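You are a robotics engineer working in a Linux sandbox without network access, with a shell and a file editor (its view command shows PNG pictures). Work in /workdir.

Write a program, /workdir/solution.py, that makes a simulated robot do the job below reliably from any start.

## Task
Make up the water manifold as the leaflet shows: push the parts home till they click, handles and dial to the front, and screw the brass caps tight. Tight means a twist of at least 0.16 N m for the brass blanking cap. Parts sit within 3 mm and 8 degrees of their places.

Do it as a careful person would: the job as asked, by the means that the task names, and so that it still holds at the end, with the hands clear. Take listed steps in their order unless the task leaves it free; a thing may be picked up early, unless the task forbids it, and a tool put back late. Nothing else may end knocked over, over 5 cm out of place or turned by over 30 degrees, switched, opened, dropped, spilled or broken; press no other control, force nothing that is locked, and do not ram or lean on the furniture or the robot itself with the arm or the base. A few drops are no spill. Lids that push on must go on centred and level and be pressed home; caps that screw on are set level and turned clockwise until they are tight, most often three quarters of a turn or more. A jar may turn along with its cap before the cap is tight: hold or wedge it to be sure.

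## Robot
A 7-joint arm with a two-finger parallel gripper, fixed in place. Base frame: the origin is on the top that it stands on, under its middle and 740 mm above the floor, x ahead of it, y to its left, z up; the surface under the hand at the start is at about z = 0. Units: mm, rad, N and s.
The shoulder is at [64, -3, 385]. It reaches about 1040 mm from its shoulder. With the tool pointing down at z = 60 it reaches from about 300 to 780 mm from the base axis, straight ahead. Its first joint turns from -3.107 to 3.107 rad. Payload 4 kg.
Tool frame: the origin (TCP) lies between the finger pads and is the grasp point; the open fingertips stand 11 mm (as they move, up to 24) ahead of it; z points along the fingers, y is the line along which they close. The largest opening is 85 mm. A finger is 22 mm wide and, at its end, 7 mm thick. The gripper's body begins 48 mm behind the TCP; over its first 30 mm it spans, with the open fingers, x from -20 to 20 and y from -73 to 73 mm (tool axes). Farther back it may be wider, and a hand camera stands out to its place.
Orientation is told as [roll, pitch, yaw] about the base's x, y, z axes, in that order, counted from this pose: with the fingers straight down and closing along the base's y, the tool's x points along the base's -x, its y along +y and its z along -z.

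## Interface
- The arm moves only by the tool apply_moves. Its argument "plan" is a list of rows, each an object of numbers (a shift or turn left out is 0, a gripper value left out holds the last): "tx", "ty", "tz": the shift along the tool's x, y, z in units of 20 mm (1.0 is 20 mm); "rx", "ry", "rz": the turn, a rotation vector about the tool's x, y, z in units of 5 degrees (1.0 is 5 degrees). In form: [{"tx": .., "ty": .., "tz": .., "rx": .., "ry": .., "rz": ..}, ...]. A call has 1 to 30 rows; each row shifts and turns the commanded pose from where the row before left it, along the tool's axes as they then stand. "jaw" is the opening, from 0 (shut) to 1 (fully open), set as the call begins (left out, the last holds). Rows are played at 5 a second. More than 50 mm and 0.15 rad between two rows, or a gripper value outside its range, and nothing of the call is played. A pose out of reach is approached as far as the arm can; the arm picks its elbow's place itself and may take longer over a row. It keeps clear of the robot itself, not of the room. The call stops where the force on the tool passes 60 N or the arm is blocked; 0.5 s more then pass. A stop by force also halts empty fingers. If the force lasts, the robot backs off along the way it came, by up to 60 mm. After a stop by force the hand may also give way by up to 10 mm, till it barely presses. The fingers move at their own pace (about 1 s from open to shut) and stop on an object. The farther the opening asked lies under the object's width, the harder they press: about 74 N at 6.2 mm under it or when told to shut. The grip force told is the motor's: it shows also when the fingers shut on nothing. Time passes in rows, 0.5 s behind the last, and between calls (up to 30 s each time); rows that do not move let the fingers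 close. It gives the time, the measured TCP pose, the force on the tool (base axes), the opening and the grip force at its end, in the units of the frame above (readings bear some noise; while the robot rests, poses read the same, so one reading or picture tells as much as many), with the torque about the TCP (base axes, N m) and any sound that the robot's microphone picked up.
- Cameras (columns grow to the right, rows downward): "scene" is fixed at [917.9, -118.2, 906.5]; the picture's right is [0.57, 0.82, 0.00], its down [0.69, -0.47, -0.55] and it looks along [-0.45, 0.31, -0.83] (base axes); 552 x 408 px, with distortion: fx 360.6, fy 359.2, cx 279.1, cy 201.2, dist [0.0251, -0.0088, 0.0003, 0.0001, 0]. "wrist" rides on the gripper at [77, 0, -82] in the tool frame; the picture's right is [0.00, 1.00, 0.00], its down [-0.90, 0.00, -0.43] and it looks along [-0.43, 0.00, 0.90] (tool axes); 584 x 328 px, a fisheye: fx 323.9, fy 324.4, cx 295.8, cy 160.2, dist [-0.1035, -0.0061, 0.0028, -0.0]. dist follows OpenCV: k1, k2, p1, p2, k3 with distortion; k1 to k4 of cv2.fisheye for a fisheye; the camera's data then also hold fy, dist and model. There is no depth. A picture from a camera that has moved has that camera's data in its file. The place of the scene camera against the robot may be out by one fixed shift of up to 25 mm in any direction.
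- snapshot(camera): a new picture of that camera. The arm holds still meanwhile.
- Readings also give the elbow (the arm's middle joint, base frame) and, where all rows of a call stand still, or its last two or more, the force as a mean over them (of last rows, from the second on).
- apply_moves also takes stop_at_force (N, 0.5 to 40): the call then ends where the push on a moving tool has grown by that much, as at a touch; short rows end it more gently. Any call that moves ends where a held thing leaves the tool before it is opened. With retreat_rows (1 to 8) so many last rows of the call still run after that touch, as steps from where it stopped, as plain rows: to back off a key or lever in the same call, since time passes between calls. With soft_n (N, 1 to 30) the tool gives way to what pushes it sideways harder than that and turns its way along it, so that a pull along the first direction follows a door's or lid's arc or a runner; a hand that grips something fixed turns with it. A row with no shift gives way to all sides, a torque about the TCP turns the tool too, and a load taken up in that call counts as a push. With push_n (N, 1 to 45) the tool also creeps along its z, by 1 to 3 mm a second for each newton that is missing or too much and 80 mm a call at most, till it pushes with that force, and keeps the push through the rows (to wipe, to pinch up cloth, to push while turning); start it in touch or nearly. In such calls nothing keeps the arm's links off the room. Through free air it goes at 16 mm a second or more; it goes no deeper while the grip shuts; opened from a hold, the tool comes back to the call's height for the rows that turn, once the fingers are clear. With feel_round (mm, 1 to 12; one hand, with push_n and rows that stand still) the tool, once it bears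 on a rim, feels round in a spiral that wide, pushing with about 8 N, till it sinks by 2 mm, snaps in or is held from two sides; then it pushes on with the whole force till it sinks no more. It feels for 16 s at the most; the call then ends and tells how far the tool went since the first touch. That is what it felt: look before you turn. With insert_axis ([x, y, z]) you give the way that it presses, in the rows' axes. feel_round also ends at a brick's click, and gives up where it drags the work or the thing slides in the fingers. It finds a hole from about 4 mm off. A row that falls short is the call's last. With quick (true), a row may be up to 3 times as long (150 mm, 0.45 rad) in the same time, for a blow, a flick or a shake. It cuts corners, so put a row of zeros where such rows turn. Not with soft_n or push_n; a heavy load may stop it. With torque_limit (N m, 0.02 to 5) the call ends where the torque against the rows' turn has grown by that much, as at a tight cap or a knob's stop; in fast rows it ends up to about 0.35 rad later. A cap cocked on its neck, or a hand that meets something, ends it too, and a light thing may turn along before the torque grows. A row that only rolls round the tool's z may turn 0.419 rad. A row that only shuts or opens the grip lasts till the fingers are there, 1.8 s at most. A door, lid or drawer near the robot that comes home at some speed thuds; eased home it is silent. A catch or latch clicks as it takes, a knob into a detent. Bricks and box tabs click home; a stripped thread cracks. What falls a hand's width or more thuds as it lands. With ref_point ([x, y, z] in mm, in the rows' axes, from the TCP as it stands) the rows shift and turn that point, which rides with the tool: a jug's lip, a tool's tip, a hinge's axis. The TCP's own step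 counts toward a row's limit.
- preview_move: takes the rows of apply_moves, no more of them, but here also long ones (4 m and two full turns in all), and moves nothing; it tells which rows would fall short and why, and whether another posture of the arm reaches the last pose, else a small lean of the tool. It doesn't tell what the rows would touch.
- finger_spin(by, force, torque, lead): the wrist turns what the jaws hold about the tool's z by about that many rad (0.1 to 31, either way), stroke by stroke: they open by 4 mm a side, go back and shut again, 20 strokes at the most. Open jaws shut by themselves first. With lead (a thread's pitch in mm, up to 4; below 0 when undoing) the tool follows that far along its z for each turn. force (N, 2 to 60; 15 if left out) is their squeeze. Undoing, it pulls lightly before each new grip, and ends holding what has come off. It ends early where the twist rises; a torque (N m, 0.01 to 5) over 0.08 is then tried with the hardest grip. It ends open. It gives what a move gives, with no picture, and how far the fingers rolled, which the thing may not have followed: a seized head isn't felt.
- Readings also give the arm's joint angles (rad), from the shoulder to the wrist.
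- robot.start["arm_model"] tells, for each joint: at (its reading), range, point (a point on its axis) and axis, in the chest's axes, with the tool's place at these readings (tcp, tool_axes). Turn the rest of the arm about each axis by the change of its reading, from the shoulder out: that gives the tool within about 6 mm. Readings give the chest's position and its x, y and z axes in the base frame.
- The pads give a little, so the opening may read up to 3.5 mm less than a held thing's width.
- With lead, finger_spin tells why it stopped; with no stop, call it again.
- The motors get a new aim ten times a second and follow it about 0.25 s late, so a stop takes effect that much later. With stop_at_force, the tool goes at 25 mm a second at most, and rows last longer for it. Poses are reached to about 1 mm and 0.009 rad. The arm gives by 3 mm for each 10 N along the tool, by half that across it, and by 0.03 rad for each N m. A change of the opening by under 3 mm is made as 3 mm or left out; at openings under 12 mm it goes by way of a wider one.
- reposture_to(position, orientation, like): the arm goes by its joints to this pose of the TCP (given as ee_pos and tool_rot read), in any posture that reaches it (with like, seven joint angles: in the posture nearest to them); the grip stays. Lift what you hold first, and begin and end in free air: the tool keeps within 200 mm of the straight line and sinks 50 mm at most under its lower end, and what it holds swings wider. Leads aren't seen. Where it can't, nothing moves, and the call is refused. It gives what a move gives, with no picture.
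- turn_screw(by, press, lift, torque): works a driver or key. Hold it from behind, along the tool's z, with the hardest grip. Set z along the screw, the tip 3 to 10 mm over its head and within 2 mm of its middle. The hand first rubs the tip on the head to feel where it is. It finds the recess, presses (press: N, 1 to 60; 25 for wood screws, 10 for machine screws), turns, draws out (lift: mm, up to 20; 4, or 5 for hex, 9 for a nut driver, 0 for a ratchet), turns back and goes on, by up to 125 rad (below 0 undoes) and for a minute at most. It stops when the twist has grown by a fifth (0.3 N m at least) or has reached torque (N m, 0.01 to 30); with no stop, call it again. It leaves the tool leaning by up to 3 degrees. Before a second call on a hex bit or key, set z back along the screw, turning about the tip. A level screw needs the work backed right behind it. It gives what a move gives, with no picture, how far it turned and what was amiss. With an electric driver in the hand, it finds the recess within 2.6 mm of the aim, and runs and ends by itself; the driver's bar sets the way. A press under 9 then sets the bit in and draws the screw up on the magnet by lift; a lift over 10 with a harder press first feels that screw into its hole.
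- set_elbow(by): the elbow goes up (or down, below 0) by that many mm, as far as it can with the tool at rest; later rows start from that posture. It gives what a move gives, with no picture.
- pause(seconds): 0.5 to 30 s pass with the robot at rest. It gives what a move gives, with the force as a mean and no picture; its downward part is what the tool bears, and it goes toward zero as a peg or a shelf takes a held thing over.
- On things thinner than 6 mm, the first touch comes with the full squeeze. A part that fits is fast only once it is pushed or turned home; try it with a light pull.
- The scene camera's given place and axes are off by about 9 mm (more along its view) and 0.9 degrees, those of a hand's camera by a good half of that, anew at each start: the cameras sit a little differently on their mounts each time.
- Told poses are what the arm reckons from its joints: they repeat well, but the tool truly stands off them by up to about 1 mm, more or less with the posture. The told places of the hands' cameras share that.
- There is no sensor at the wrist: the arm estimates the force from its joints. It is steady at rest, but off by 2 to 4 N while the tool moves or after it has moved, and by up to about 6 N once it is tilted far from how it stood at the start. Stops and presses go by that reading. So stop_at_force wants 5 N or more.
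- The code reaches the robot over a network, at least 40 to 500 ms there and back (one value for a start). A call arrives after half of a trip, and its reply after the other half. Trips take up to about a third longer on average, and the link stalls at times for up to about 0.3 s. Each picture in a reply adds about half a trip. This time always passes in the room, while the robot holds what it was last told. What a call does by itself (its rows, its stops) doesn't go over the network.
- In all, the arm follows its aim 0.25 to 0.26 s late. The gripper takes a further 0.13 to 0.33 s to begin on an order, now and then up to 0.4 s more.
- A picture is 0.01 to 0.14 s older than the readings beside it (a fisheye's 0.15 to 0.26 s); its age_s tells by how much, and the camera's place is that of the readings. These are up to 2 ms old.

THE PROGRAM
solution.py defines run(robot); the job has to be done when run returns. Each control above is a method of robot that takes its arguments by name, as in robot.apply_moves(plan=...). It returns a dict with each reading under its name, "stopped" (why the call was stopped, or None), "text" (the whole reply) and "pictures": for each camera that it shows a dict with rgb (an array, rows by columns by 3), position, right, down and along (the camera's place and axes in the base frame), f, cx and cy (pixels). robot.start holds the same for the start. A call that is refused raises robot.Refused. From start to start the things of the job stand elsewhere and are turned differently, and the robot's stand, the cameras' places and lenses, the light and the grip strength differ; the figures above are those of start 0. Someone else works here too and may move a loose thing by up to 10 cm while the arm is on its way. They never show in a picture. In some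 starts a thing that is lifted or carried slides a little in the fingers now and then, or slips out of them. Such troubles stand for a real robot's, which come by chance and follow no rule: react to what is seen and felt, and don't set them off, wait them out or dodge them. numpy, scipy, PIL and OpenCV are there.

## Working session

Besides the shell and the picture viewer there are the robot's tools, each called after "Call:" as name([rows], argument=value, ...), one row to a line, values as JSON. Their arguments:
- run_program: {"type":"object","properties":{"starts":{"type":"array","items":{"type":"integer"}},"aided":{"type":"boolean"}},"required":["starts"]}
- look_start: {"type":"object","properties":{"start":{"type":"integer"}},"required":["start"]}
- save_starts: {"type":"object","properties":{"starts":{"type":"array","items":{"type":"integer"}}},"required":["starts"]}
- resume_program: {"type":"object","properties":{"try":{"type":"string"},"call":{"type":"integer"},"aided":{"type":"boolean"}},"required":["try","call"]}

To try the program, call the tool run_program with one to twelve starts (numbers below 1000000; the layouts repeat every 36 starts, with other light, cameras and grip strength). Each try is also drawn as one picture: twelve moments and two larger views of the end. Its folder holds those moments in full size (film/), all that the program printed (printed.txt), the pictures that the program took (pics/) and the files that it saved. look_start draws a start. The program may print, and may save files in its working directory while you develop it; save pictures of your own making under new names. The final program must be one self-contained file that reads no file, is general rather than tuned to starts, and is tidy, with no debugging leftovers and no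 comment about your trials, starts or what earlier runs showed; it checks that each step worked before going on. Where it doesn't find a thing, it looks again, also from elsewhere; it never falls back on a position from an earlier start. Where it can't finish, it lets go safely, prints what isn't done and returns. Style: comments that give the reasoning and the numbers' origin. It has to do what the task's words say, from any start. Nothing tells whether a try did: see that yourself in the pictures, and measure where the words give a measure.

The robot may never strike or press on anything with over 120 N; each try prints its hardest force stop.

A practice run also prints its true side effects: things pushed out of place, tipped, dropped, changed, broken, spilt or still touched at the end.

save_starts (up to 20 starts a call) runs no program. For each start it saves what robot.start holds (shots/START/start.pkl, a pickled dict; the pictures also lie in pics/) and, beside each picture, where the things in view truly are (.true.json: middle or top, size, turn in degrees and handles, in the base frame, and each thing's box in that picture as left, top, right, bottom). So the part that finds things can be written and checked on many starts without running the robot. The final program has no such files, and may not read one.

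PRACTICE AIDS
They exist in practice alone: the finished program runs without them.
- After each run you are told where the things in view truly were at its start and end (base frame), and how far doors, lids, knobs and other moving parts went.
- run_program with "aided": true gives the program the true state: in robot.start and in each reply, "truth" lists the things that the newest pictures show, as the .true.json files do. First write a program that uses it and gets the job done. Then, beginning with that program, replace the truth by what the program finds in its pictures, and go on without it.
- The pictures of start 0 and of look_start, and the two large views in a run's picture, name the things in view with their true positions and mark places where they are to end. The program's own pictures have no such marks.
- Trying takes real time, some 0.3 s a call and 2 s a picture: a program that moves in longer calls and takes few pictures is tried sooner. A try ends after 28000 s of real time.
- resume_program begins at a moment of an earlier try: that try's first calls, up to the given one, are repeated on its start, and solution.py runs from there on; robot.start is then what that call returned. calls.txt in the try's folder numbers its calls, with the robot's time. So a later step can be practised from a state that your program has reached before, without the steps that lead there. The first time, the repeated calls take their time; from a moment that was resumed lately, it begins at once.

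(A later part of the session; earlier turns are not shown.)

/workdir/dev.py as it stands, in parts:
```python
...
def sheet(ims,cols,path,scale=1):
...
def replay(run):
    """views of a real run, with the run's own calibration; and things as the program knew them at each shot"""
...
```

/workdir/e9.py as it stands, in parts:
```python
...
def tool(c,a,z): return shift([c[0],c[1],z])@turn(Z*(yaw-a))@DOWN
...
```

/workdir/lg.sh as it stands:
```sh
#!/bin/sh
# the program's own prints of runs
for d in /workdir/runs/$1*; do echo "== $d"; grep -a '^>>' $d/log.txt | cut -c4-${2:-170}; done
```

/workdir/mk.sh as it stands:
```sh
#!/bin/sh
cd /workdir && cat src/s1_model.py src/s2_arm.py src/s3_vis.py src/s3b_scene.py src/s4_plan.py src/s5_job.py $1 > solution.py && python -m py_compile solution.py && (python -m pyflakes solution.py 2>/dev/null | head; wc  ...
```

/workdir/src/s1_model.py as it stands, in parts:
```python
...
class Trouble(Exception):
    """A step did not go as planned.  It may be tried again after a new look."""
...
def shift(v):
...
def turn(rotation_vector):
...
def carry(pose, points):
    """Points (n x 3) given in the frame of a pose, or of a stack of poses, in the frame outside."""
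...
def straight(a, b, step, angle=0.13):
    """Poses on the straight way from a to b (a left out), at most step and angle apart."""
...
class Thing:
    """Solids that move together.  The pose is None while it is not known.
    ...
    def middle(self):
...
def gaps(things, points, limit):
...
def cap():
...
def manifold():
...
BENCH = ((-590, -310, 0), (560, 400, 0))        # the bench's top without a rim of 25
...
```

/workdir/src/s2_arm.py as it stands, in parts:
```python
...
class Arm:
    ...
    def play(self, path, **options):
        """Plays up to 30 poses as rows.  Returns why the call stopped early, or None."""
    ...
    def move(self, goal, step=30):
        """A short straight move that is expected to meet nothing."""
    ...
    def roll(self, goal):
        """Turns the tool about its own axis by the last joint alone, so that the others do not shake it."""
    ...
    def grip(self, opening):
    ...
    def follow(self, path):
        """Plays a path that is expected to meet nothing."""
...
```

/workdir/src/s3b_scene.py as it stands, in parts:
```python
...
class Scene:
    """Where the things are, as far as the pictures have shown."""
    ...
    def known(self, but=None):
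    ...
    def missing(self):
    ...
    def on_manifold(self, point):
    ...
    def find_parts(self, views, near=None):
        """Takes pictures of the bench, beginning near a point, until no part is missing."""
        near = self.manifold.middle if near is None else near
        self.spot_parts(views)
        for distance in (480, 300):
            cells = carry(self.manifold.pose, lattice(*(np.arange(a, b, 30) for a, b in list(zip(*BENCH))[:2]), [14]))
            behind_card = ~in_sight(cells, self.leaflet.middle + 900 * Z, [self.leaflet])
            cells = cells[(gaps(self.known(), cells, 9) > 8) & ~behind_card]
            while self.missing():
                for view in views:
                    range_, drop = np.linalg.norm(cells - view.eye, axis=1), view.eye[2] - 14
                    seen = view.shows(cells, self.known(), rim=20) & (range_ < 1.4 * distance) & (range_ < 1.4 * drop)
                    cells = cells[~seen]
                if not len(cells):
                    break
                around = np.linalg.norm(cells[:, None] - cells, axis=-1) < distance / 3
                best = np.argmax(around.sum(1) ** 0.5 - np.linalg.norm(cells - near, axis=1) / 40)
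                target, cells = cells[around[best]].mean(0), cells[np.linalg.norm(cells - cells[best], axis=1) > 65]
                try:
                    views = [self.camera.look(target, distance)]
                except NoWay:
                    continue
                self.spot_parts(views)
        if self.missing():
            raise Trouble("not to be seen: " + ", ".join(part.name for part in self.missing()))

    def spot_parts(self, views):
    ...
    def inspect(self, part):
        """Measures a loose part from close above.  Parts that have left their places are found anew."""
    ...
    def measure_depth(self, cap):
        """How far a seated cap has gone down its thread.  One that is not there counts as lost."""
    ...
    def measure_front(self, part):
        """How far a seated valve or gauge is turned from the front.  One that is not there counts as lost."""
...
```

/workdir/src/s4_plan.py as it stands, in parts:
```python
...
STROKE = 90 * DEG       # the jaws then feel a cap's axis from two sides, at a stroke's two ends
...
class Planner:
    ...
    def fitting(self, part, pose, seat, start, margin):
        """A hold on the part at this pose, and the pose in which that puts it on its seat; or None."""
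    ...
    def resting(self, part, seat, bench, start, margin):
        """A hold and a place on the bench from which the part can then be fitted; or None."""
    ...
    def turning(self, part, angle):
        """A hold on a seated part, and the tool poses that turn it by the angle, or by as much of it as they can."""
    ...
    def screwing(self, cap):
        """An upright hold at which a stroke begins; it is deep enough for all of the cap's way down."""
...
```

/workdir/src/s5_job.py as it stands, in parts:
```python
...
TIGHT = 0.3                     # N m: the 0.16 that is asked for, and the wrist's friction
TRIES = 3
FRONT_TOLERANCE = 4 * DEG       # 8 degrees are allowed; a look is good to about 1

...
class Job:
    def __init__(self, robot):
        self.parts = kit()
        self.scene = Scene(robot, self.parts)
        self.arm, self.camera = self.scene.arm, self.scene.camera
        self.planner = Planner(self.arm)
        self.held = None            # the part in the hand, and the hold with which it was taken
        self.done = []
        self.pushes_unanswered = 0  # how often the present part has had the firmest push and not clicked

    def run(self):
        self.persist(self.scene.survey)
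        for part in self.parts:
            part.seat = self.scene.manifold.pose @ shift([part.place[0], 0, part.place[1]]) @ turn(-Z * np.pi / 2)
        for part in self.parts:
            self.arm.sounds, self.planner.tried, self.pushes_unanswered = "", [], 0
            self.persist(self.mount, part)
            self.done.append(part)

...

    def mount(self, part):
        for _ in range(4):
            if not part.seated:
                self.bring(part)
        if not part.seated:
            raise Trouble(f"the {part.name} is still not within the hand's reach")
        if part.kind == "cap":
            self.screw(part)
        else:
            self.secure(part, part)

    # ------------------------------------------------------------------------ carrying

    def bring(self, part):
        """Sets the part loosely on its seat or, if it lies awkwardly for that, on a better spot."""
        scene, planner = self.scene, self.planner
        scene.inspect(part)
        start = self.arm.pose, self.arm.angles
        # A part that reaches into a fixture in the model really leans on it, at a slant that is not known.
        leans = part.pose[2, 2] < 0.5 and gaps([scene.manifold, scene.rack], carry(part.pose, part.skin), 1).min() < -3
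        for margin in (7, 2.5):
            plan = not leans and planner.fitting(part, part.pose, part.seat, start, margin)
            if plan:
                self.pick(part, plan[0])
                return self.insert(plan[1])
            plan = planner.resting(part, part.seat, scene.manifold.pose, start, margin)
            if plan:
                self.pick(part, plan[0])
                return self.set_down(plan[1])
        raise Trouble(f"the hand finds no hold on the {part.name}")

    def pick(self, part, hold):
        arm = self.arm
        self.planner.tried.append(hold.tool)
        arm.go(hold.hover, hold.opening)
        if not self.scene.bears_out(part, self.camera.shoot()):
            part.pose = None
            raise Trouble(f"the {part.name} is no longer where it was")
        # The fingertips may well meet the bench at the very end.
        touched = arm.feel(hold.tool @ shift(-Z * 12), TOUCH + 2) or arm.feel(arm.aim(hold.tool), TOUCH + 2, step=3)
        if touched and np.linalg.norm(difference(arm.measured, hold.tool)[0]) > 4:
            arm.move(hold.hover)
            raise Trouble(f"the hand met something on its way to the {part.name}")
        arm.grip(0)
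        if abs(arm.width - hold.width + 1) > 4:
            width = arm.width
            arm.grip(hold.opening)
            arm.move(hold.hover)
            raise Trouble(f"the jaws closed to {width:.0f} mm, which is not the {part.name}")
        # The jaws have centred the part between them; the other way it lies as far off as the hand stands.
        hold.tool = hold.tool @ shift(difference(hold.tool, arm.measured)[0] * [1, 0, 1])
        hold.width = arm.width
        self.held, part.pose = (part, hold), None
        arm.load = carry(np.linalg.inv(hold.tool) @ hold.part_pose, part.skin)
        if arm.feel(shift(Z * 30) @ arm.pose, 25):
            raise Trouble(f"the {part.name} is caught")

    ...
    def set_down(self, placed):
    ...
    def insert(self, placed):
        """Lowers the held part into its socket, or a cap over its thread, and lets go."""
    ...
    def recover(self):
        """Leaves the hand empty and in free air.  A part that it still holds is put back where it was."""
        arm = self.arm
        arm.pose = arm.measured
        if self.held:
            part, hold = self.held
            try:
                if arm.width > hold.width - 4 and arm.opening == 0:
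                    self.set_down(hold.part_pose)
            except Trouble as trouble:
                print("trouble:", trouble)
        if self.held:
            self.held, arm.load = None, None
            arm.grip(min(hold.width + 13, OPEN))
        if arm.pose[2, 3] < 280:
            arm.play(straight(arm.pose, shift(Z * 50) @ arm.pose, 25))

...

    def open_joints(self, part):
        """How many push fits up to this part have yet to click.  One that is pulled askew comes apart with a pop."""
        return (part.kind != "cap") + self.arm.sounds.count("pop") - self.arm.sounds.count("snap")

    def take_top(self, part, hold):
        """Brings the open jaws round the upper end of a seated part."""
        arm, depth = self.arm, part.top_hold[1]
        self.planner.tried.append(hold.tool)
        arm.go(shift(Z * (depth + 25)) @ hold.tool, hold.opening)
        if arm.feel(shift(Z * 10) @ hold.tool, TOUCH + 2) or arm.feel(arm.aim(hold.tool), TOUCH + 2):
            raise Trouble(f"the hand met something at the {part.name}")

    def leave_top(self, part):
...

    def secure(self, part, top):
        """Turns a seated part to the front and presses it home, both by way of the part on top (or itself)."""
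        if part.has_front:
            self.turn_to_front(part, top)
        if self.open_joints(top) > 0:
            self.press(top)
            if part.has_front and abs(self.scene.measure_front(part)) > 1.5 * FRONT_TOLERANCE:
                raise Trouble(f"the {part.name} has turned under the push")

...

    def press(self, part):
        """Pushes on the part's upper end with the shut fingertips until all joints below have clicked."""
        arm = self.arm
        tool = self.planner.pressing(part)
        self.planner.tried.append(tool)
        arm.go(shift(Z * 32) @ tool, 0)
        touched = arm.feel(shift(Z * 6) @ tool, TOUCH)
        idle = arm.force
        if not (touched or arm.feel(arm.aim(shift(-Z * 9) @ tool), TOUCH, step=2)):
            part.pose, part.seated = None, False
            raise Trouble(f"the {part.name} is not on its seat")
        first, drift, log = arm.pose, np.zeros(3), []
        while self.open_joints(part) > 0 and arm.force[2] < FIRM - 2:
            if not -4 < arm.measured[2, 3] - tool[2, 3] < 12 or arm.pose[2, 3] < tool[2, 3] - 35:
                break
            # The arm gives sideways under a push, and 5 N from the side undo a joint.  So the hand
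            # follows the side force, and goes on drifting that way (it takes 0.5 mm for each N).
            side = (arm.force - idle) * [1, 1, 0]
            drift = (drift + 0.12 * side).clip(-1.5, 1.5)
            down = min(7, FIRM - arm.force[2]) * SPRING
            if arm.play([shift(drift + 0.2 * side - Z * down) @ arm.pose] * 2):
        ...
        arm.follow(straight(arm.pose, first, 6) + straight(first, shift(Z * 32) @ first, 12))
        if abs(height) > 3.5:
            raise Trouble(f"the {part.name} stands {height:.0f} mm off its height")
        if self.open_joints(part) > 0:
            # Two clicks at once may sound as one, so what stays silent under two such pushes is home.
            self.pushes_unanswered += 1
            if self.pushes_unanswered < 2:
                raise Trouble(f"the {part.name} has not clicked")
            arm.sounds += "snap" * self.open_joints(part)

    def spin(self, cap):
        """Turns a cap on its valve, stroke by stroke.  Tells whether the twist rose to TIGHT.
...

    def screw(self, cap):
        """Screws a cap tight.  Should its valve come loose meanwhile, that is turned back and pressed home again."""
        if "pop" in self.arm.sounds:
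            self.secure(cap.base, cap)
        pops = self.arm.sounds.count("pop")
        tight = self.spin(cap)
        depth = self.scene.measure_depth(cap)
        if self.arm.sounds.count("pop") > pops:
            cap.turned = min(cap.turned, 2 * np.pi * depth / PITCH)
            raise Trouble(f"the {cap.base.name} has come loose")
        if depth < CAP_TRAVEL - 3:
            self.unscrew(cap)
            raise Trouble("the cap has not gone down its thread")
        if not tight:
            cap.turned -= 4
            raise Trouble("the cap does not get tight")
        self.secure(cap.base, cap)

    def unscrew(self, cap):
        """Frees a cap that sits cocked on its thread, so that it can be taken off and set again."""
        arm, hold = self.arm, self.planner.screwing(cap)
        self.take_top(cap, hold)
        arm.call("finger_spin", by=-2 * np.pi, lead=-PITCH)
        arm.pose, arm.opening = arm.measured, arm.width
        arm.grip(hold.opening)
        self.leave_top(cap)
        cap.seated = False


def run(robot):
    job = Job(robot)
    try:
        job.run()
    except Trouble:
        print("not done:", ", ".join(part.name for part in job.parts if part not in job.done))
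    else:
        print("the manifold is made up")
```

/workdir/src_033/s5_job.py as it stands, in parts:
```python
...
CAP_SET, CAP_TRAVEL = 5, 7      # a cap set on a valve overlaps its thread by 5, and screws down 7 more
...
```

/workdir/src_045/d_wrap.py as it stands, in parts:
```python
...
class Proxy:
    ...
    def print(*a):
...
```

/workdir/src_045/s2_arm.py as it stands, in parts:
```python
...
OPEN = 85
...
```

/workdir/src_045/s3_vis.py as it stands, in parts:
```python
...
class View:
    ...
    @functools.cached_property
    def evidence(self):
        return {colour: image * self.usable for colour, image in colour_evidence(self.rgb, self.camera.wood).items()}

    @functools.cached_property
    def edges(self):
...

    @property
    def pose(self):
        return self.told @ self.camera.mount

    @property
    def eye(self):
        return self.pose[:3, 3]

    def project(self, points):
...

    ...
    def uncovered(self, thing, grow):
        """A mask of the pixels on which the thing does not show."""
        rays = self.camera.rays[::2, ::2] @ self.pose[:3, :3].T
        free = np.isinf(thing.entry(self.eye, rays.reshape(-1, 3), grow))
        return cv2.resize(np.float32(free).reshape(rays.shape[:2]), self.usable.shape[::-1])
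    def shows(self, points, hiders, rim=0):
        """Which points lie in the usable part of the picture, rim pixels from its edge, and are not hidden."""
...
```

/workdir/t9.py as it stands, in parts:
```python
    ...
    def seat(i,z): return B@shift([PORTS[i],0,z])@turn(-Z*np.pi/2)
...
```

```bash
cd /workdir && cat e10.py; cat mkres.py; cat dev.py; cat t9.py; ls runs | tail -30
```

```text
def exp(job,rb):
    arm=job.arm; cap=job.parts[9]; cap.seated=True; cap.pose=cap.seat.copy(); v=job.parts[4]; v.pose=v.seat.copy()
    def pull():
        hold,_=job.planner.turning(cap,0.1); job.take_top(cap,hold); arm.grip(0); arm.sounds=''; log=[]
        while 'pop' not in arm.sounds and arm.pose[2,3]<hold.tool[2,3]+7:
            arm.play([shift(Z*1.5)@arm.pose]*2); log.append((round(arm.force[2]),float(round(arm.measured[2,3]-hold.tool[2,3],1))))
        _print('pull',log,arm.sounds); arm.move(shift(Z*3)@hold.tool); arm.grip(hold.opening); job.leave_top(cap); job.planner.tried=[]
    def press():
        arm.sounds='pop'; job.pushes_unanswered=0
        try: job.press(cap)
        except Trouble as t: _print(t)
        job.planner.tried=[]
    hold=job.planner.screwing(cap); hold.tool=hold.tool@turn(Z*2); job.take_top(cap,hold); arm.grip(0); st(arm,'grip')
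    arm.play([arm.pose]*3,push_n=12); st(arm,'push')
    arm.play([arm.pose@turn(-Z*0.15*k) for k in range(1,21)],push_n=12); st(arm,'turned')
    arm.pose=arm.measured; arm.play([arm.pose]*2); st(arm,'rest')
    arm.grip(42); arm.pose=arm.measured; job.leave_top(cap); job.scene.measure_front(v); _print('valve',difference(v.seat,v.pose)[1][2]/DEG)
    hold=job.planner.screwing(cap); job.take_top(cap,hold); arm.grip(0); arm.feel(shift(Z*45)@arm.pose,25); st(arm,'lifted'); job.camera.shoot()
    arm.move(shift(Z*30)@arm.pose); cap.pose=None; cap.seated=False; arm.load=np.zeros((1,3))
    g=arm.pose.copy(); g[:3,3]=[600,100,30]; arm.go(shift(Z*30)@g); arm.feel(shift(-Z*15)@g,7); arm.grip(50); arm.move(shift(Z*100)@g); arm.load=None; cap.pose=shift([600,100,0])
    arm.sounds=''
    try: job.secure(v,v)
    except Trouble as t: _print(t)
import sys,pickle,glob,subprocess,numpy as np,zlib,base64,re
run,call,exp=sys.argv[1],int(sys.argv[2]),sys.argv[3]
d=pickle.load(open(glob.glob(f'/workdir/runs/{run}*/data.pkl')[0],'rb'))
ns=[s['n'] for s in d['shots']]
i=min([k for k,n in enumerate(ns) if n>call] or [len(ns)-1]) if 'next' in sys.argv else max(k for k,n in enumerate(ns) if n<=call)
pic={k:v for k,v in d['shots'][0]['pic'].items() if k!='png'}
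st=dict(start={k:d['start'][k] for k in('arm_model','chest position','chest axes')},pic=pic,poses=d['poses'][i],mount=d['mount'],in_tool=d['in_tool'],wood=d['wood'])
blob=base64.b85encode(zlib.compress(pickle.dumps(st,2))).decode()
wrap=open('/workdir/src/d_wrap.py').read()
wrap=wrap.replace("rb=Proxy(robot); job=Job(rb)","rb=Proxy(robot); rb.n=%d; job=restore(rb)"%call).replace("job.run();","exp(job,rb);")
wrap=wrap.replace('RESUMED=False','RESUMED=True')
open('/tmp/res.py','w').write(wrap+f'''
import zlib,base64
def restore(rb):
    st=pickle.loads(zlib.decompress(base64.b85decode({blob!r})))
    now=rb.r.pause(seconds=0.5); rb.last=now
    rb.start=dict(now); rb.start.update(st['start']); rb.start['pictures']=dict(wrist=dict(st['pic'],rgb=np.zeros((328,584,3),np.uint8)))
    job=Job(rb); c=job.camera; c.mount,c.in_tool,c.wood=st['mount'],st['in_tool'],st['wood']
    for t,(n,p,s) in zip(job.scene.fixtures+job.parts,st['poses']): t.pose=p; t.seated=s
    job.scene.walls.pose=job.scene.manifold.pose; job.arm.opening=job.arm.width
    for part in job.parts: part.seat = job.scene.manifold.pose @ shift([part.place[0], 0, part.place[1]]) @ turn(-Z * np.pi / 2)
    return job
def st(arm,tag=''):
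    r=arm.reading; print(tag,np.round(r['ee_pos'],1).tolist(),r['ft_force'],np.round(r['torque'],2).tolist(),r['gripper_width'],r.get('heard') or '',(r['stopped'] or '')[:40])
'''+open(exp).read())
print(subprocess.run(['/workdir/mk.sh','/tmp/res.py'],capture_output=True,text=True))
# offline helpers
import sys,time,pickle,json,glob,os
def load_src(parts=('s1_model','s2_arm','s3_vis','s3b_scene','s4_plan','s5_job')):
    g={}
    for p in parts:
        f=f'/workdir/src/{p}.py'
        if os.path.exists(f): exec(compile(open(f).read(),f,'exec'),g)
    return g
globals().update({k:v for k,v in load_src().items() if not k.startswith('__')})
exec(open('/workdir/src/d_truth.py').read())
import cam0
np.set_printoptions(precision=2,suppress=True,linewidth=170)
class FakeRobot:
    class Refused(Exception): pass
    def __init__(s,start): s.start=start
def layout(s):
    f=f'/workdir/truth/{s%36}.json'
    return json.load(open(f)) if os.path.exists(f) else cam0.truth(s%36)
def data(run):
    d=pickle.load(open((glob.glob(f'/workdir/runs/{run}*/data.pkl') or sorted(glob.glob(f'/workdir/runs/*_start{run}/data.pkl')))[-1],'rb'))
    for s in d['shots']: s['pic']['rgb']=cv2.imdecode(s['pic']['png'],1)[:,:,::-1].copy()
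    return d
def sheet(ims,cols,path,scale=1):
    ims=[cv2.resize(i,None,fx=scale,fy=scale,interpolation=cv2.INTER_AREA if scale<1 else cv2.INTER_CUBIC) for i in ims]
    while len(ims)%cols: ims.append(ims[0]*0)
    cv2.imwrite(path,np.vstack([np.hstack(ims[i:i+cols]) for i in range(0,len(ims),cols)])[:,:,::-1])
RUNS={int(k):v for k,v in json.load(open('/workdir/truth/runs.json')).items()}
def setup(l,calibrated=False):
    """layout l: data, true bench, true things, arm, camera, views"""
    d=data(RUNS[l]); st=dict(d['start']); st['pictures']=cam0.load(l)['pictures']
    B,W=true_world(layout(l)); arm=Arm(FakeRobot(st),lambda:W); cam=Camera(arm)
    arm.reading=dict(st); arm.reading['pictures']={'wrist':d['shots'][0]['pic']}; cam=Camera(arm)
    cam.in_tool=frame((76.9,0,-81.2),(-0.432,0,0.902),Y)
    if calibrated: cam.mount=mount_of(MOUNTS[l])
    views=[]
    for s in d['shots']:
        v=View(s['pic'],cam,s['width']); v.label=s['label']; views.append(v)
    cam.learn_wood(views[:2])
    return d,B,W,arm,cam,views
def draw(im,v,things,col=(255,0,255),k=1,step=3):
    for t in things:
        for s in t.solids:
            p,_=s.outline(carry(np.linalg.inv(t.pose),v.eye[None])[0],step)
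            p=carry(t.pose,p); p=p[in_sight(p,v.eye,things)]
            for u in v.project(p): cv2.circle(im,tuple(np.round(((u+.5)*k-.5)*16).astype(int)),12 if k>2 else 0,col,-1,cv2.LINE_8,4)
    return im
MOUNTS={int(k):np.array(v) for k,v in json.load(open('/workdir/truth/mounts.json')).items()}
def mount_of(m): return shift(m[:3])@turn(m[3:6])
if os.path.exists('/workdir/truth/mounts2.json'): REF=MOUNTS; MOUNTS={int(k):np.array(v) for k,v in json.load(open('/workdir/truth/mounts2.json')).items()}
cv2.setNumThreads(1)
def replay(run):
    """views of a real run, with the run's own calibration; and things as the program knew them at each shot"""
    d=data(run); st=dict(d['start']); st['pictures']={'wrist':d['shots'][0]['pic']}
    arm=Arm(FakeRobot(st),lambda:[]); cam=Camera(arm); cam.in_tool=d['in_tool']; cam.mount=d['mount']; cam.wood=d['wood']
    views=[]
    for s in d['shots']:
        v=View(s['pic'],cam,s['width']); v.label=s['label']; views.append(v)
    def world(i):
        ts=[stand(),manifold(),rack(),leaflet()]+kit()
        for t,(n,p,s) in zip(ts,d['poses'][i]): t.pose=p; t.seated=s
        for t in ts[4:]:
            if ts[1].pose is not None: t.seat=ts[1].pose@shift([t.place[0],0,t.place[1]])@turn(-Z*np.pi/2)
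        return ts
    return d,cam,views,world
def overlay(v,things,c=None,r=60,k=4):
    im=cv2.resize(v.rgb,None,fx=k,fy=k,interpolation=cv2.INTER_CUBIC); raw=im.copy()
    draw(im,v,[t for t in things if t.pose is not None and t.name not in("stand",)],k=k,step=1.2)
    if c is None: return raw,im
    u=np.round(v.project(np.array([c]))[0]*k).astype(int); R=r*k
    f=lambda a: cv2.copyMakeBorder(a,R,R,R,R,0)[np.clip(u[1],0,a.shape[0]):,np.clip(u[0],0,a.shape[1]):][:2*R,:2*R]
    return f(raw),f(im)
def topview(W,c,r=150,k=1.6,tools=()):
    n=int(2*r*k); ax=np.linspace(-r,r,n); im=np.full((n,n,3),(190,160,120),np.uint8); top=np.zeros((n,n))
    COL=dict(white=(240,240,240),dark=(30,30,30),brass=(200,170,40),polished=(230,200,40),copper=(190,90,40),blue=(0,60,220),red=(220,0,0),green=(0,150,40),plain=(150,120,80),dial=(255,255,255))
    eye=np.r_[c[:2],1e5]; P=np.stack(np.meshgrid(c[0]+ax,c[1]-ax),-1).reshape(-1,2); rays=unit(np.c_[P,np.zeros(len(P))]-eye)
    for t in W:
        if t.pose is None: continue
        e=(eye-t.pose[:3,3])@t.pose[:3,:3]; rr=rays@t.pose[:3,:3]
        for s in t.solids:
            z=(1e5-s.entry(e,rr)).reshape(n,n); m=z>top; top[m]=z[m]; im[m]=COL.get(s.colour,(90,90,110))
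    for T,w in tools:
        for p in carry(T,hand_points(w)):
            if p[2]<60: cv2.circle(im,(int((p[0]-c[0]+r)*k),int((c[1]-p[1]+r)*k)),1,(255,0,255),-1)
    d=unit(SHOULDER[:2]-c[:2]); cv2.arrowedLine(im,(40,40),(int(40+30*d[0]),int(40-30*d[1])),(0,0,0),2)
    return im
from dev import *
V=len(sys.argv)>1
for s in ([int(a) for a in sys.argv[1:]] or range(36)):
    st=cam0.load(s); B,W=true_world(layout(s))
    arm=Arm(FakeRobot(st),lambda:W); pl=Planner(arm)
    def seat(i,z): return B@shift([PORTS[i],0,z])@turn(-Z*np.pi/2)
    steps=[('long pipe',0,49),('short pipe',1,49),('long pipe',2,49),('short pipe',3,49),('blue valve',0,119),('red valve',1,89),('green valve',2,119),('coupler',3,89),('cap',1,152),('cap',0,182),('cap',2,182),('gauge',3,119)]
    out=[];t0=time.time()
    cur=from_polar(to_polar(B@DOWN)[0],400,200,0,0,0); start=(cur,arm.plan(arm.pose,arm.angles,cur,85)[2])
    for n,i,z in steps:
        c=[t for t in W if t.name==n and not getattr(t,'fitted',0)]
        if not c: out.append(n+':absent'); continue
        p=c[0]; t1=time.time()
        for kind,margin in (('fit',7),('rest',7),('fit',2.5),('rest',2.5)):
            r=pl.fitting(p,p.pose,seat(i,z),start,margin) if kind=='fit' else pl.resting(p,seat(i,z),B,start,margin)
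            if r: break
        if not r: out.append('%s:FAIL(%d,r%.0f)'%(n.upper(),len(pl.free_holds(p,holds(p,p.pose,True),2.5)),np.hypot(*(p.middle-SHOULDER)[:2])))
        elif (kind,margin)!=('fit',7): out.append('%s:%s%.0f(%.0fs)'%(n[:5],kind,margin,time.time()-t1))
        p.pose=seat(i,z); p.fitted=True
    print(s,'%.0fs'%(time.time()-t0),' '.join(out),flush=True)
036_start36
037_start36
038_start36
039_start36
040_start36
041_start36
042_start50
043_start36
044_start36
045_start36
045_start38
045_start39
045_start40
045_start42
045_start45
045_start46
045_start47
045_start49
045_start50
045_start53
045_start54
046_start54
047_start54
048_start54
049_start54
050_start54
051_start54
052_start54
053_start54
054_start54
```

```bash
cd /workdir && export OMP_NUM_THREADS=1 OPENBLAS_NUM_THREADS=1; ./lg.sh 045_start47 170 | tail -30; grep -n snapshot runs/045_start47/log.txt | tail -50 | awk '{print $1,$3,$4}' | tr '\n' ';'; ls runs/045_start47 runs/045_start47/film
```

```text
== /workdir/runs/045_start47
  insert long pipe: touched False at [-0.5 -0.6  6.4] F [-0.7  0.2  1.2] [0.4 0.5]
  press long pipe: lean 0 1.0/[0, -1, 7] 0.9/[0, 0, 12] 0.8/[-1, -1, 19] 0.7/[-1, -1, 26] 0.6/[-2, -1, 31] 0.5/[-1, -2, 38] -0.4/[-4, 4, 40] [0.4 0.9] snap
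  insert short pipe: touched False at [ 0.5 -0.4  7. ] F [-0.7 -0.1  1.8] [ 0.5 -0.7]
  press short pipe: lean 0 1.0/[0, 0, 8] 0.9/[-1, -1, 13] 0.8/[-1, -1, 19] 0.7/[-2, -2, 26] 0.7/[-2, -2, 30] 0.5/[-2, -1, 36] -0.2/[-6, -1, 40] [ 0.6 -0.5] snap
trouble: stopped in row 15: the held thing left the tool; the commanded pose is now the measured one
trouble: not to be seen: long pipe
trouble: not to be seen: long pipe
not done: long pipe, short pipe, blue valve, red valve, green valve, coupler, cap, cap, cap, gauge
210:#205 44 find_parts/logged;214:#209 45 find_parts/logged;217:#212 46 find_parts/logged;220:#215 47 find_parts/logged;229:#224 48 find_parts/logged;235:#230 49 find_parts/logged;240:#235 50 find_parts/logged;244:#239 51 find_parts/logged;251:#246 52 find_parts/logged;254:#249 53 find_parts/logged;260:#254 54 find_parts/logged;263:#257 55 find_parts/logged;270:#264 56 find_parts/logged;274:#268 57 find_parts/logged;277:#271 58 find_parts/logged;281:#275 59 find_parts/logged;284:#278 60 find_parts/logged;287:#281 61 find_parts/logged;292:#286 62 find_parts/logged;296:#290 63 find_parts/logged;299:#293 64 find_parts/logged;303:#297 65 find_parts/logged;306:#300 66 find_parts/logged;309:#303 67 find_parts/logged;312:#306 68 find_parts/logged;315:#309 69 find_parts/logged;320:#314 70 find_parts/logged;323:#317 71 find_parts/logged;326:#320 72 find_parts/logged;329:#323 73 find_parts/logged;332:#326 74 find_parts/logged;336:#330 75 find_parts/logged;346:#340 76 find_parts/logged;350:#344 77 find_parts/logged;353:#347 78 find_parts/logged;356:#350 79 find_parts/logged;361:#355 80 find_parts/logged;364:#358 81 find_parts/logged;368:#362 82 find_parts/logged;372:#366 83 find_parts/logged;375:#369 84 find_parts/logged;378:#372 85 find_parts/logged;381:#375 86 find_parts/logged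;384:#378 87 find_parts/logged;387:#381 88 find_parts/logged;390:#384 89 find_parts/logged;393:#387 90 find_parts/logged;396:#390 91 find_parts/logged;399:#393 92 find_parts/logged;402:#396 93 find_parts/logged;runs/045_start47:
calls.txt
data.pkl
film
film.png
log.txt
pics
printed.txt
solution.py

runs/045_start47/film:
00_0s.png
01_24s.png
02_92s.png
03_120s.png
04_154s.png
05_193s.png
06_279s.png
07_352s.png
08_451s.png
09_567s.png
10_797s.png
11_914s.png
```

```bash
cd /workdir && export OMP_NUM_THREADS=1 OPENBLAS_NUM_THREADS=1; grep -n -B3 -A12 "left the tool" runs/045_start47/log.txt | cut -c1-200 | head -40; cat > t10.py <<'E'
from dev import *
d,cam,views,world=replay('045_start47')
W=world(len(views)-1); M=W[1]
ids=[i for i,v in enumerate(views) if v.label.startswith('find_parts') and v.shows(M.middle[None],[],rim=30)[0]]
print(ids)
sheet([views[i].rgb for i in ids[:4]],2,'v/a.png',1.3)
E
python t10.py
```

```text
100-#96 194.6 apply_moves4 {'stop_at_force': 9} p=[129.1, 299.3, 102.3] F=[-2.3, 0.8, 1.6] w=35.7 q=[1.3, 0.6, -0.1, 2.3, 0.3, 0.2, -0.3]  
101-#97 196.2 apply_moves1 {'jaw': 0.0} p=[129.1, 299.3, 102.5] F=[-2.2, 0.9, 1.9] w=14.8 q=[1.3, 0.6, -0.1, 2.3, 0.3, 0.2, -0.3]  
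102-#98 198.2 apply_moves7 {'stop_at_force': 25} p=[128.9, 299.1, 132.4] F=[-2.3, -1.1, -1.4] w=14.8 q=[1.2, 0.6, -0.2, 2.3, 0.3, 0.3, -0.3]  
103:#99 201.8 apply_moves15  p=[453.0, 212.4, 189.2] F=[-2.5, 0.5, 0.4] w=0.0 q=[0.5, 0.6, -0.0, 1.8, 0.0, 0.7, -0.1]  stopped in row 15: the held thing left the tool; the commanded pose is now the me
104:>> trouble: stopped in row 15: the held thing left the tool; the commanded pose is now the measured one
105-#100 203.2 apply_moves1 {'jaw': 0.3270588235294118} p=[453.3, 212.3, 189.3] F=[-1.8, -0.4, -0.8] w=28.1 q=[0.5, 0.6, -0.0, 1.8, 0.0, 0.7, -0.1]  
106-#101 204.3 apply_moves3  p=[453.3, 212.7, 239.4] F=[-0.9, 0.2, 0.7] w=28.1 q=[0.5, 0.5, -0.0, 1.8, 0.0, 0.9, -0.1]  
107-#102 205.2 set_elbow {'by': 400} p=[453.3, 212.8, 238.9] F=[-0.8, 0.2, 0.9] w=28.1 q=[0.5, 0.5, -0.0, 1.8, 0.0, 0.9, -0.1]  OUT OF REACH
108-#103 206.9 apply_moves1 {'jaw': 1.0} p=[453.2, 212.7, 239.6] F=[-1.4, -0.1, -0.2] w=84.7 q=[0.5, 0.5, -0.0, 1.8, 0.0, 0.9, -0.1]  
109-#104 209.6 apply_moves10  p=[452.6, 38.8, 387.6] F=[-2.1, 0.5, 0.5] w=84.7 q=[0.4, -0.0, 0.2, 2.1, 0.3, 0.7, -0.6]  
110-#105 210.6 pause {'seconds': 0.5} p=[452.7, 39.3, 387.4] F=[-2.0, 0.4, 0.5] w=84.7 q=[0.4, -0.0, 0.2, 2.1, 0.3, 0.7, -0.6]  
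111-#106 snapshot 14 find_parts/logged
112-#107 213.9 apply_moves8  p=[236.3, 150.8, 383.1] F=[-1.0, 0.3, 0.7] w=84.7 q=[0.7, -0.3, -0.1, 2.2, 0.1, 1.1, -0.3]  
113-#108 214.9 pause {'seconds': 0.5} p=[237.0, 150.7, 383.0] F=[-1.5, 0.4, 1.2] w=84.7 q=[0.7, -0.3, -0.1, 2.2, 0.1, 1.1, -0.3]  
114-#109 snapshot 15 find_parts/logged
115-#110 218.0 apply_moves5  p=[381.2, 311.2, 388.2] F=[-2.1, 0.1, 0.8] w=84.7 q=[0.7, 0.1, -0.1, 1.9, 0.2, 0.7, -0.5]  
116-#111 219.1 pause {'seconds': 0.5} p=[380.9, 310.7, 388.4] F=[-2.1, 0.1, 0.8] w=84.7 q=[0.7, 0.1, -0.1, 1.9, 0.2, 0.7, -0.5]  
[21, 23, 25, 28, 30, 58, 60, 61, 81]
```

View /workdir/v/a.png

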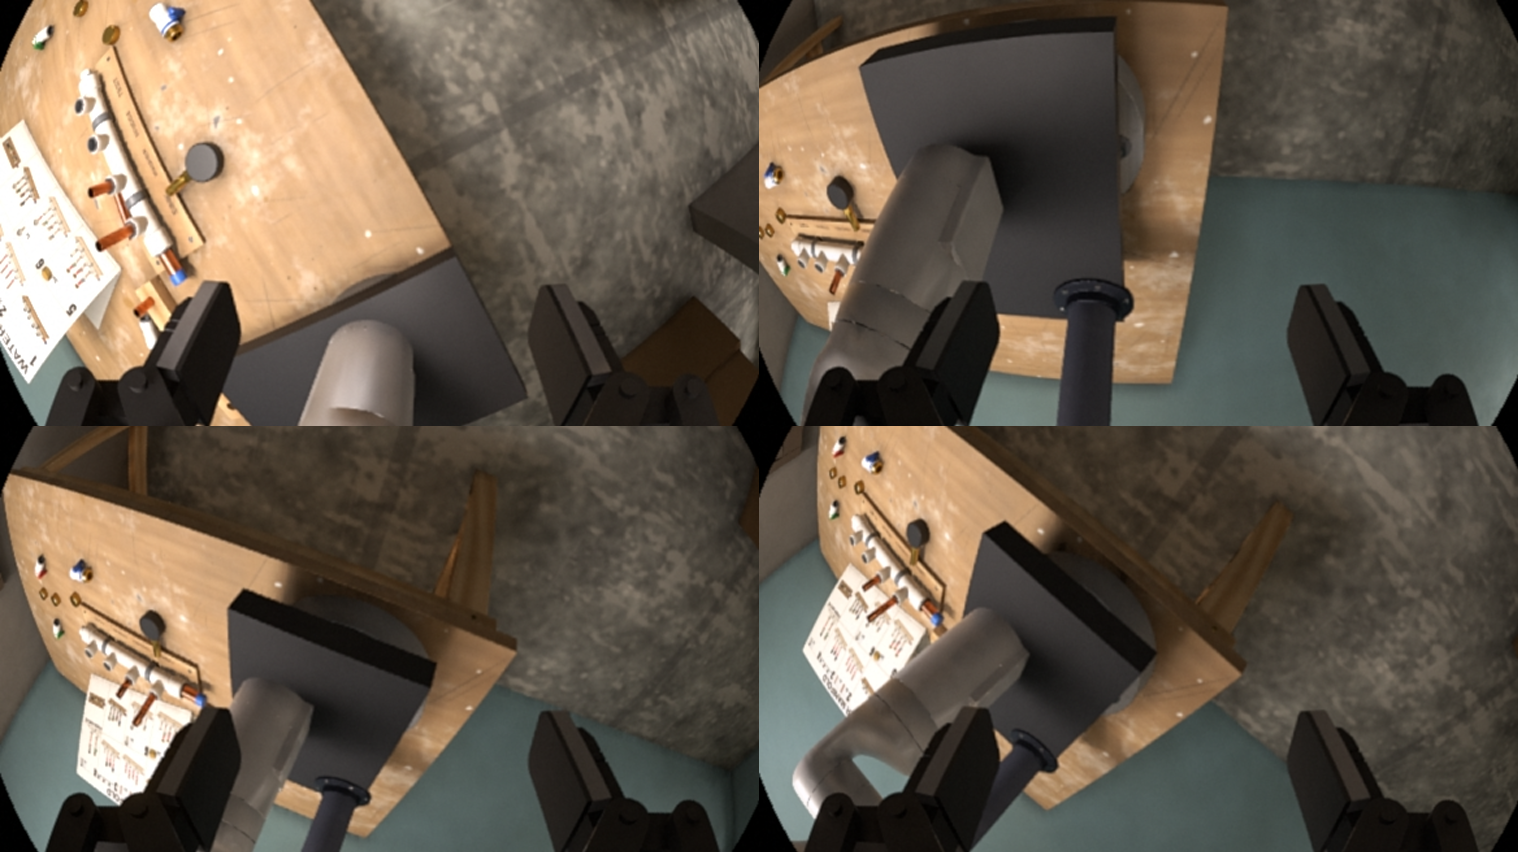

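```bash
cd /workdir && python - <<'E'
import re
p='src/s5_job.py'; s=open(p).read()
s=s.replace('''        self.pushes_unanswered = 0  # how often the present part has had the firmest push and not clicked
''','''        self.clicks_due = 0         # how many clicks the present step has to make
        self.pushes_unanswered = 0  # how often it has given the firmest push and heard no click
''')
s=s.replace('''            self.arm.sounds, self.planner.tried, self.pushes_unanswered = "", [], 0
''','''            self.arm.sounds, self.planner.tried = "", []
            self.clicks_due, self.pushes_unanswered = int(part.kind != "cap"), 0
''')
s=s.replace('''    def mount(self, part):
        for _ in range(4):
''','''    def mount(self, part):
        if part.kind == "cap" and (part.seated or "pop" in self.arm.sounds):
            self.restore_valve(part)
        for _ in range(4):
''')
s=s.replace("            self.secure(part, part)\n","            self.secure(part)\n")
a=s.index("    def bring(self, part):"); b=s.index("    def pick(self")
s=s[:a]+'''    def bring(self, part):
        """Sets the part loosely on its seat or, if it lies awkwardly for that, on a better spot."""
        scene = self.scene
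        scene.inspect(part)
        # A part that reaches into a fixture in the model really leans on it, at a slant that is not known.
        leans = part.pose[2, 2] < 0.5 and gaps([scene.manifold, scene.rack], carry(part.pose, part.skin), 1).min() < -3
        for margin in MARGINS:
            plan = not leans and self.planner.fitting(part, part.pose, part.seat, (self.arm.pose, self.arm.angles), margin)
            if plan:
                self.pick(part, plan[0])
                return self.insert(plan[1])
            if self.put_aside(part, margin):
                return
        raise Trouble(f"the hand finds no hold on the {part.name}")

    def put_aside(self, part, margin):
        """Moves the part to a free spot on the bench, if the hand finds a way to."""
        plan = self.planner.resting(part, part.seat, self.scene.manifold.pose, (self.arm.pose, self.arm.angles), margin)
        if plan:
            self.pick(part, plan[0])
            self.set_down(plan[1])
        return bool(plan)

'''+s[b:]
s=s.replace("TRIES = 3\n","TRIES = 4\nMARGINS = (7, 2.5, 1)           # room to keep round the hand; the smaller ones only if need be\n")
s=s.replace("        self.held, part.pose = (part, hold), None\n","        self.held, part.pose, part.seated = (part, hold), None, False\n")
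s=s.replace('''        if self.held:
            self.held, arm.load = None, None
            arm.grip(min(hold.width + 13, OPEN))
''','''        if self.held or arm.opening < arm.width - 1:
            self.held, arm.load = None, None
            arm.grip(min(arm.width + 13, OPEN))
''')
a=s.index("    def open_joints(self"); b=s.index("    def take_top(self")
s=s[:a]+'''    @property
    def open_joints(self):
        """How many push fits have yet to click.  One that is pulled askew comes apart with a pop."""
        return self.clicks_due + self.arm.sounds.count("pop") - self.arm.sounds.count("snap")

'''+s[b:]
a=s.index("    def secure(self"); b=s.index("    def press(self")
s=s[:a]+'''    def secure(self, part):
        """Turns a seated part to the front and presses it home."""
        if part.has_front:
            self.turn_to_front(part)
        if self.open_joints > 0:
            self.press(part)
            if part.has_front and abs(self.scene.measure_front(part)) > 1.5 * FRONT_TOLERANCE:
                raise Trouble(f"the {part.name} has turned under the push")

    def turn_to_front(self, part):
        arm = self.arm
        for _ in range(6):
            error, fast = self.scene.measure_front(part), self.open_joints <= 0
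            if abs(error) < FRONT_TOLERANCE * (1.5 if fast else 1):
                return
            hold, path = self.planner.turning(part, -error)
            self.take_top(part, hold)
            arm.grip(0 if fast else hold.width - 4)
            print("  width", arm.width)
            # A part that has clicked does not turn, so it is drawn out of its catch first.
            while self.open_joints <= 0 and arm.pose[2, 3] < hold.tool[2, 3] + 15:
                arm.play([shift(Z * 1.5) @ arm.pose] * 2)
            if self.open_joints <= 0:
                raise Trouble(f"the {part.name} does not come out of its catch")
            arm.follow([shift(Z * 3 * fast) @ pose for pose in path])
            arm.grip(hold.opening)
            self.leave_top(part)
        raise Trouble(f"the {part.name} does not turn to the front")

'''+s[b:]
s=s.replace("self.open_joints(part) > 0","self.open_joints > 0")
s=s.replace('''            arm.sounds += "snap" * self.open_joints(part)
''','''            self.clicks_due -= self.open_joints
''')
a=s.index("    def screw(self"); b=s.index("\ndef run(robot)")
s=s[:a]+'''    def screw(self, cap):
        """Screws a cap tight, and checks that it has gone down its thread and that its valve has held."""
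        pops = self.arm.sounds.count("pop")
        tight = self.spin(cap)
        depth = self.scene.measure_depth(cap)
        if self.arm.sounds.count("pop") > pops or not self.valve_holds(cap):
            cap.turned -= STROKE
            raise Trouble(f"the {cap.base.name} has come loose")
        if depth < CAP_TRAVEL - 3:
            self.take_off(cap)
            raise Trouble("the cap has not gone down its thread")
        if not tight:
            cap.turned -= 4
            raise Trouble("the cap does not get tight")

    def valve_holds(self, cap):
        return self.open_joints <= 0 and abs(self.scene.measure_front(cap.base)) < 1.75 * FRONT_TOLERANCE

    def restore_valve(self, cap):
        """Fits a valve anew that has come loose or turned.  It does not click home with its cap on."""
        if not self.valve_holds(cap):
            if cap.seated:
                self.take_off(cap)
            self.secure(cap.base)

    def take_off(self, cap):
        """Unscrews a cap and sets it on the bench.  Under a push a loose valve follows by about a third."""
        arm, hold = self.arm, self.planner.screwing(cap)
        self.take_top(cap, hold)
        for _ in range(int(2 * max(cap.turned, 0) / STROKE) + 4):
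            arm.roll(hold.tool @ turn(Z * STROKE))
            arm.grip(0)
            arm.play([arm.pose] * 2 + straight(arm.pose, hold.tool, 30), push_n=12)
            arm.pose = arm.measured
            arm.grip(hold.opening)
            arm.move(hold.tool)
        self.leave_top(cap)
        cap.pose, cap.turned = cap.seat.copy(), 0
        if not any(self.put_aside(cap, margin) for margin in MARGINS):
            raise Trouble("the hand finds no way to take the cap off")

'''+s[b:]
open(p,'w').write(s)

p='src/s3_vis.py'; s=open(p).read()
s=s.replace('''        """A mask of the pixels on which the thing does not show."""
        rays = self.camera.rays[::2, ::2] @ self.pose[:3, :3].T
''','''        """A mask of the pixels on which the thing does not show.  The board does not count: parts may lie on it."""
        rays = self.camera.rays[::2, ::2] @ self.pose[:3, :3].T
        thing = Thing(thing.name, [solid for solid in thing.solids if solid.colour != "plain"], thing.pose)
''')
open(p,'w').write(s)
p='src/s3b_scene.py'; s=open(p).read()
s=s.replace("list(zip(*BENCH))[:2]), [14]))","list(zip(*BENCH))[:2]), [22]))").replace("view.eye[2] - 14","view.eye[2] - 22")
open(p,'w').write(s)
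E
cat > t10.py <<'E'
from dev import *
d,cam,views,world=replay('045_start47')
W=world(len(views)-1); M=W[1]
sc=Scene.__new__(Scene); sc.parts=W[4:]; sc.fixtures=W[:4]; sc.manifold,sc.rack,sc.leaflet=W[1:4]
print([p.name for p in sc.missing()])
p=sc.missing()[0]
for i in range(14,34):
    p.pose=None; sc.spot_parts([views[i]])
    print(i,views[i].shows(sc.on_manifold((-66,35,22))[None],sc.known(but=p))[0],None if p.pose is None else carry(np.linalg.inv(M.pose),p.middle[None])[0])
E
export OMP_NUM_THREADS=1 OPENBLAS_NUM_THREADS=1; python t10.py; grep -i "pipe" runs/045_start47/printed.txt | head
```

```text
['long pipe']
14 False None
15 True None
16 True [-57.12  46.35  19.5 ]
17 False None
18 True [-58.01  45.44  19.5 ]
19 False None
20 False None
21 True None
22 False None
23 False None
24 False None
25 False None
26 False None
27 False None
28 False None
29 False None
30 True [-55.57  45.28  19.5 ]
31 True [-55.6   47.47  19.5 ]
32 True [-54.07  47.68  19.5 ]
33 False None
#249 trouble: not to be seen: long pipe
#396 trouble: not to be seen: long pipe
#398 not done: long pipe, short pipe, blue valve, red valve, green valve, coupler, cap, cap, cap, gauge
```

```bash
cd /workdir && export OMP_NUM_THREADS=1 OPENBLAS_NUM_THREADS=1; sed -i "s/(('fit',7),('rest',7),('fit',2.5),('rest',2.5))/(('fit',7),('rest',7),('fit',2.5),('rest',2.5),('fit',1),('rest',1))/" t9.py; python t9.py 15 20 12 14; ./mk.sh src/d_wrap.py; cat lg.sh
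```

```text
15 21s blue :rest7(2s) red v:rest7(5s) green:rest1(3s) gauge:rest7(4s)
20 20s blue :rest7(3s) red v:rest7(3s) gauge:rest1(4s)
12 36s red v:rest7(3s) green:rest7(20s) coupl:rest7(5s) gauge:rest7(2s)
14 32s red v:rest7(17s)
1995 solution.py
#!/bin/sh
# the program's own prints of runs
for d in /workdir/runs/$1*; do echo "== $d"; grep -a '^>>' $d/log.txt | cut -c4-${2:-170}; done
```

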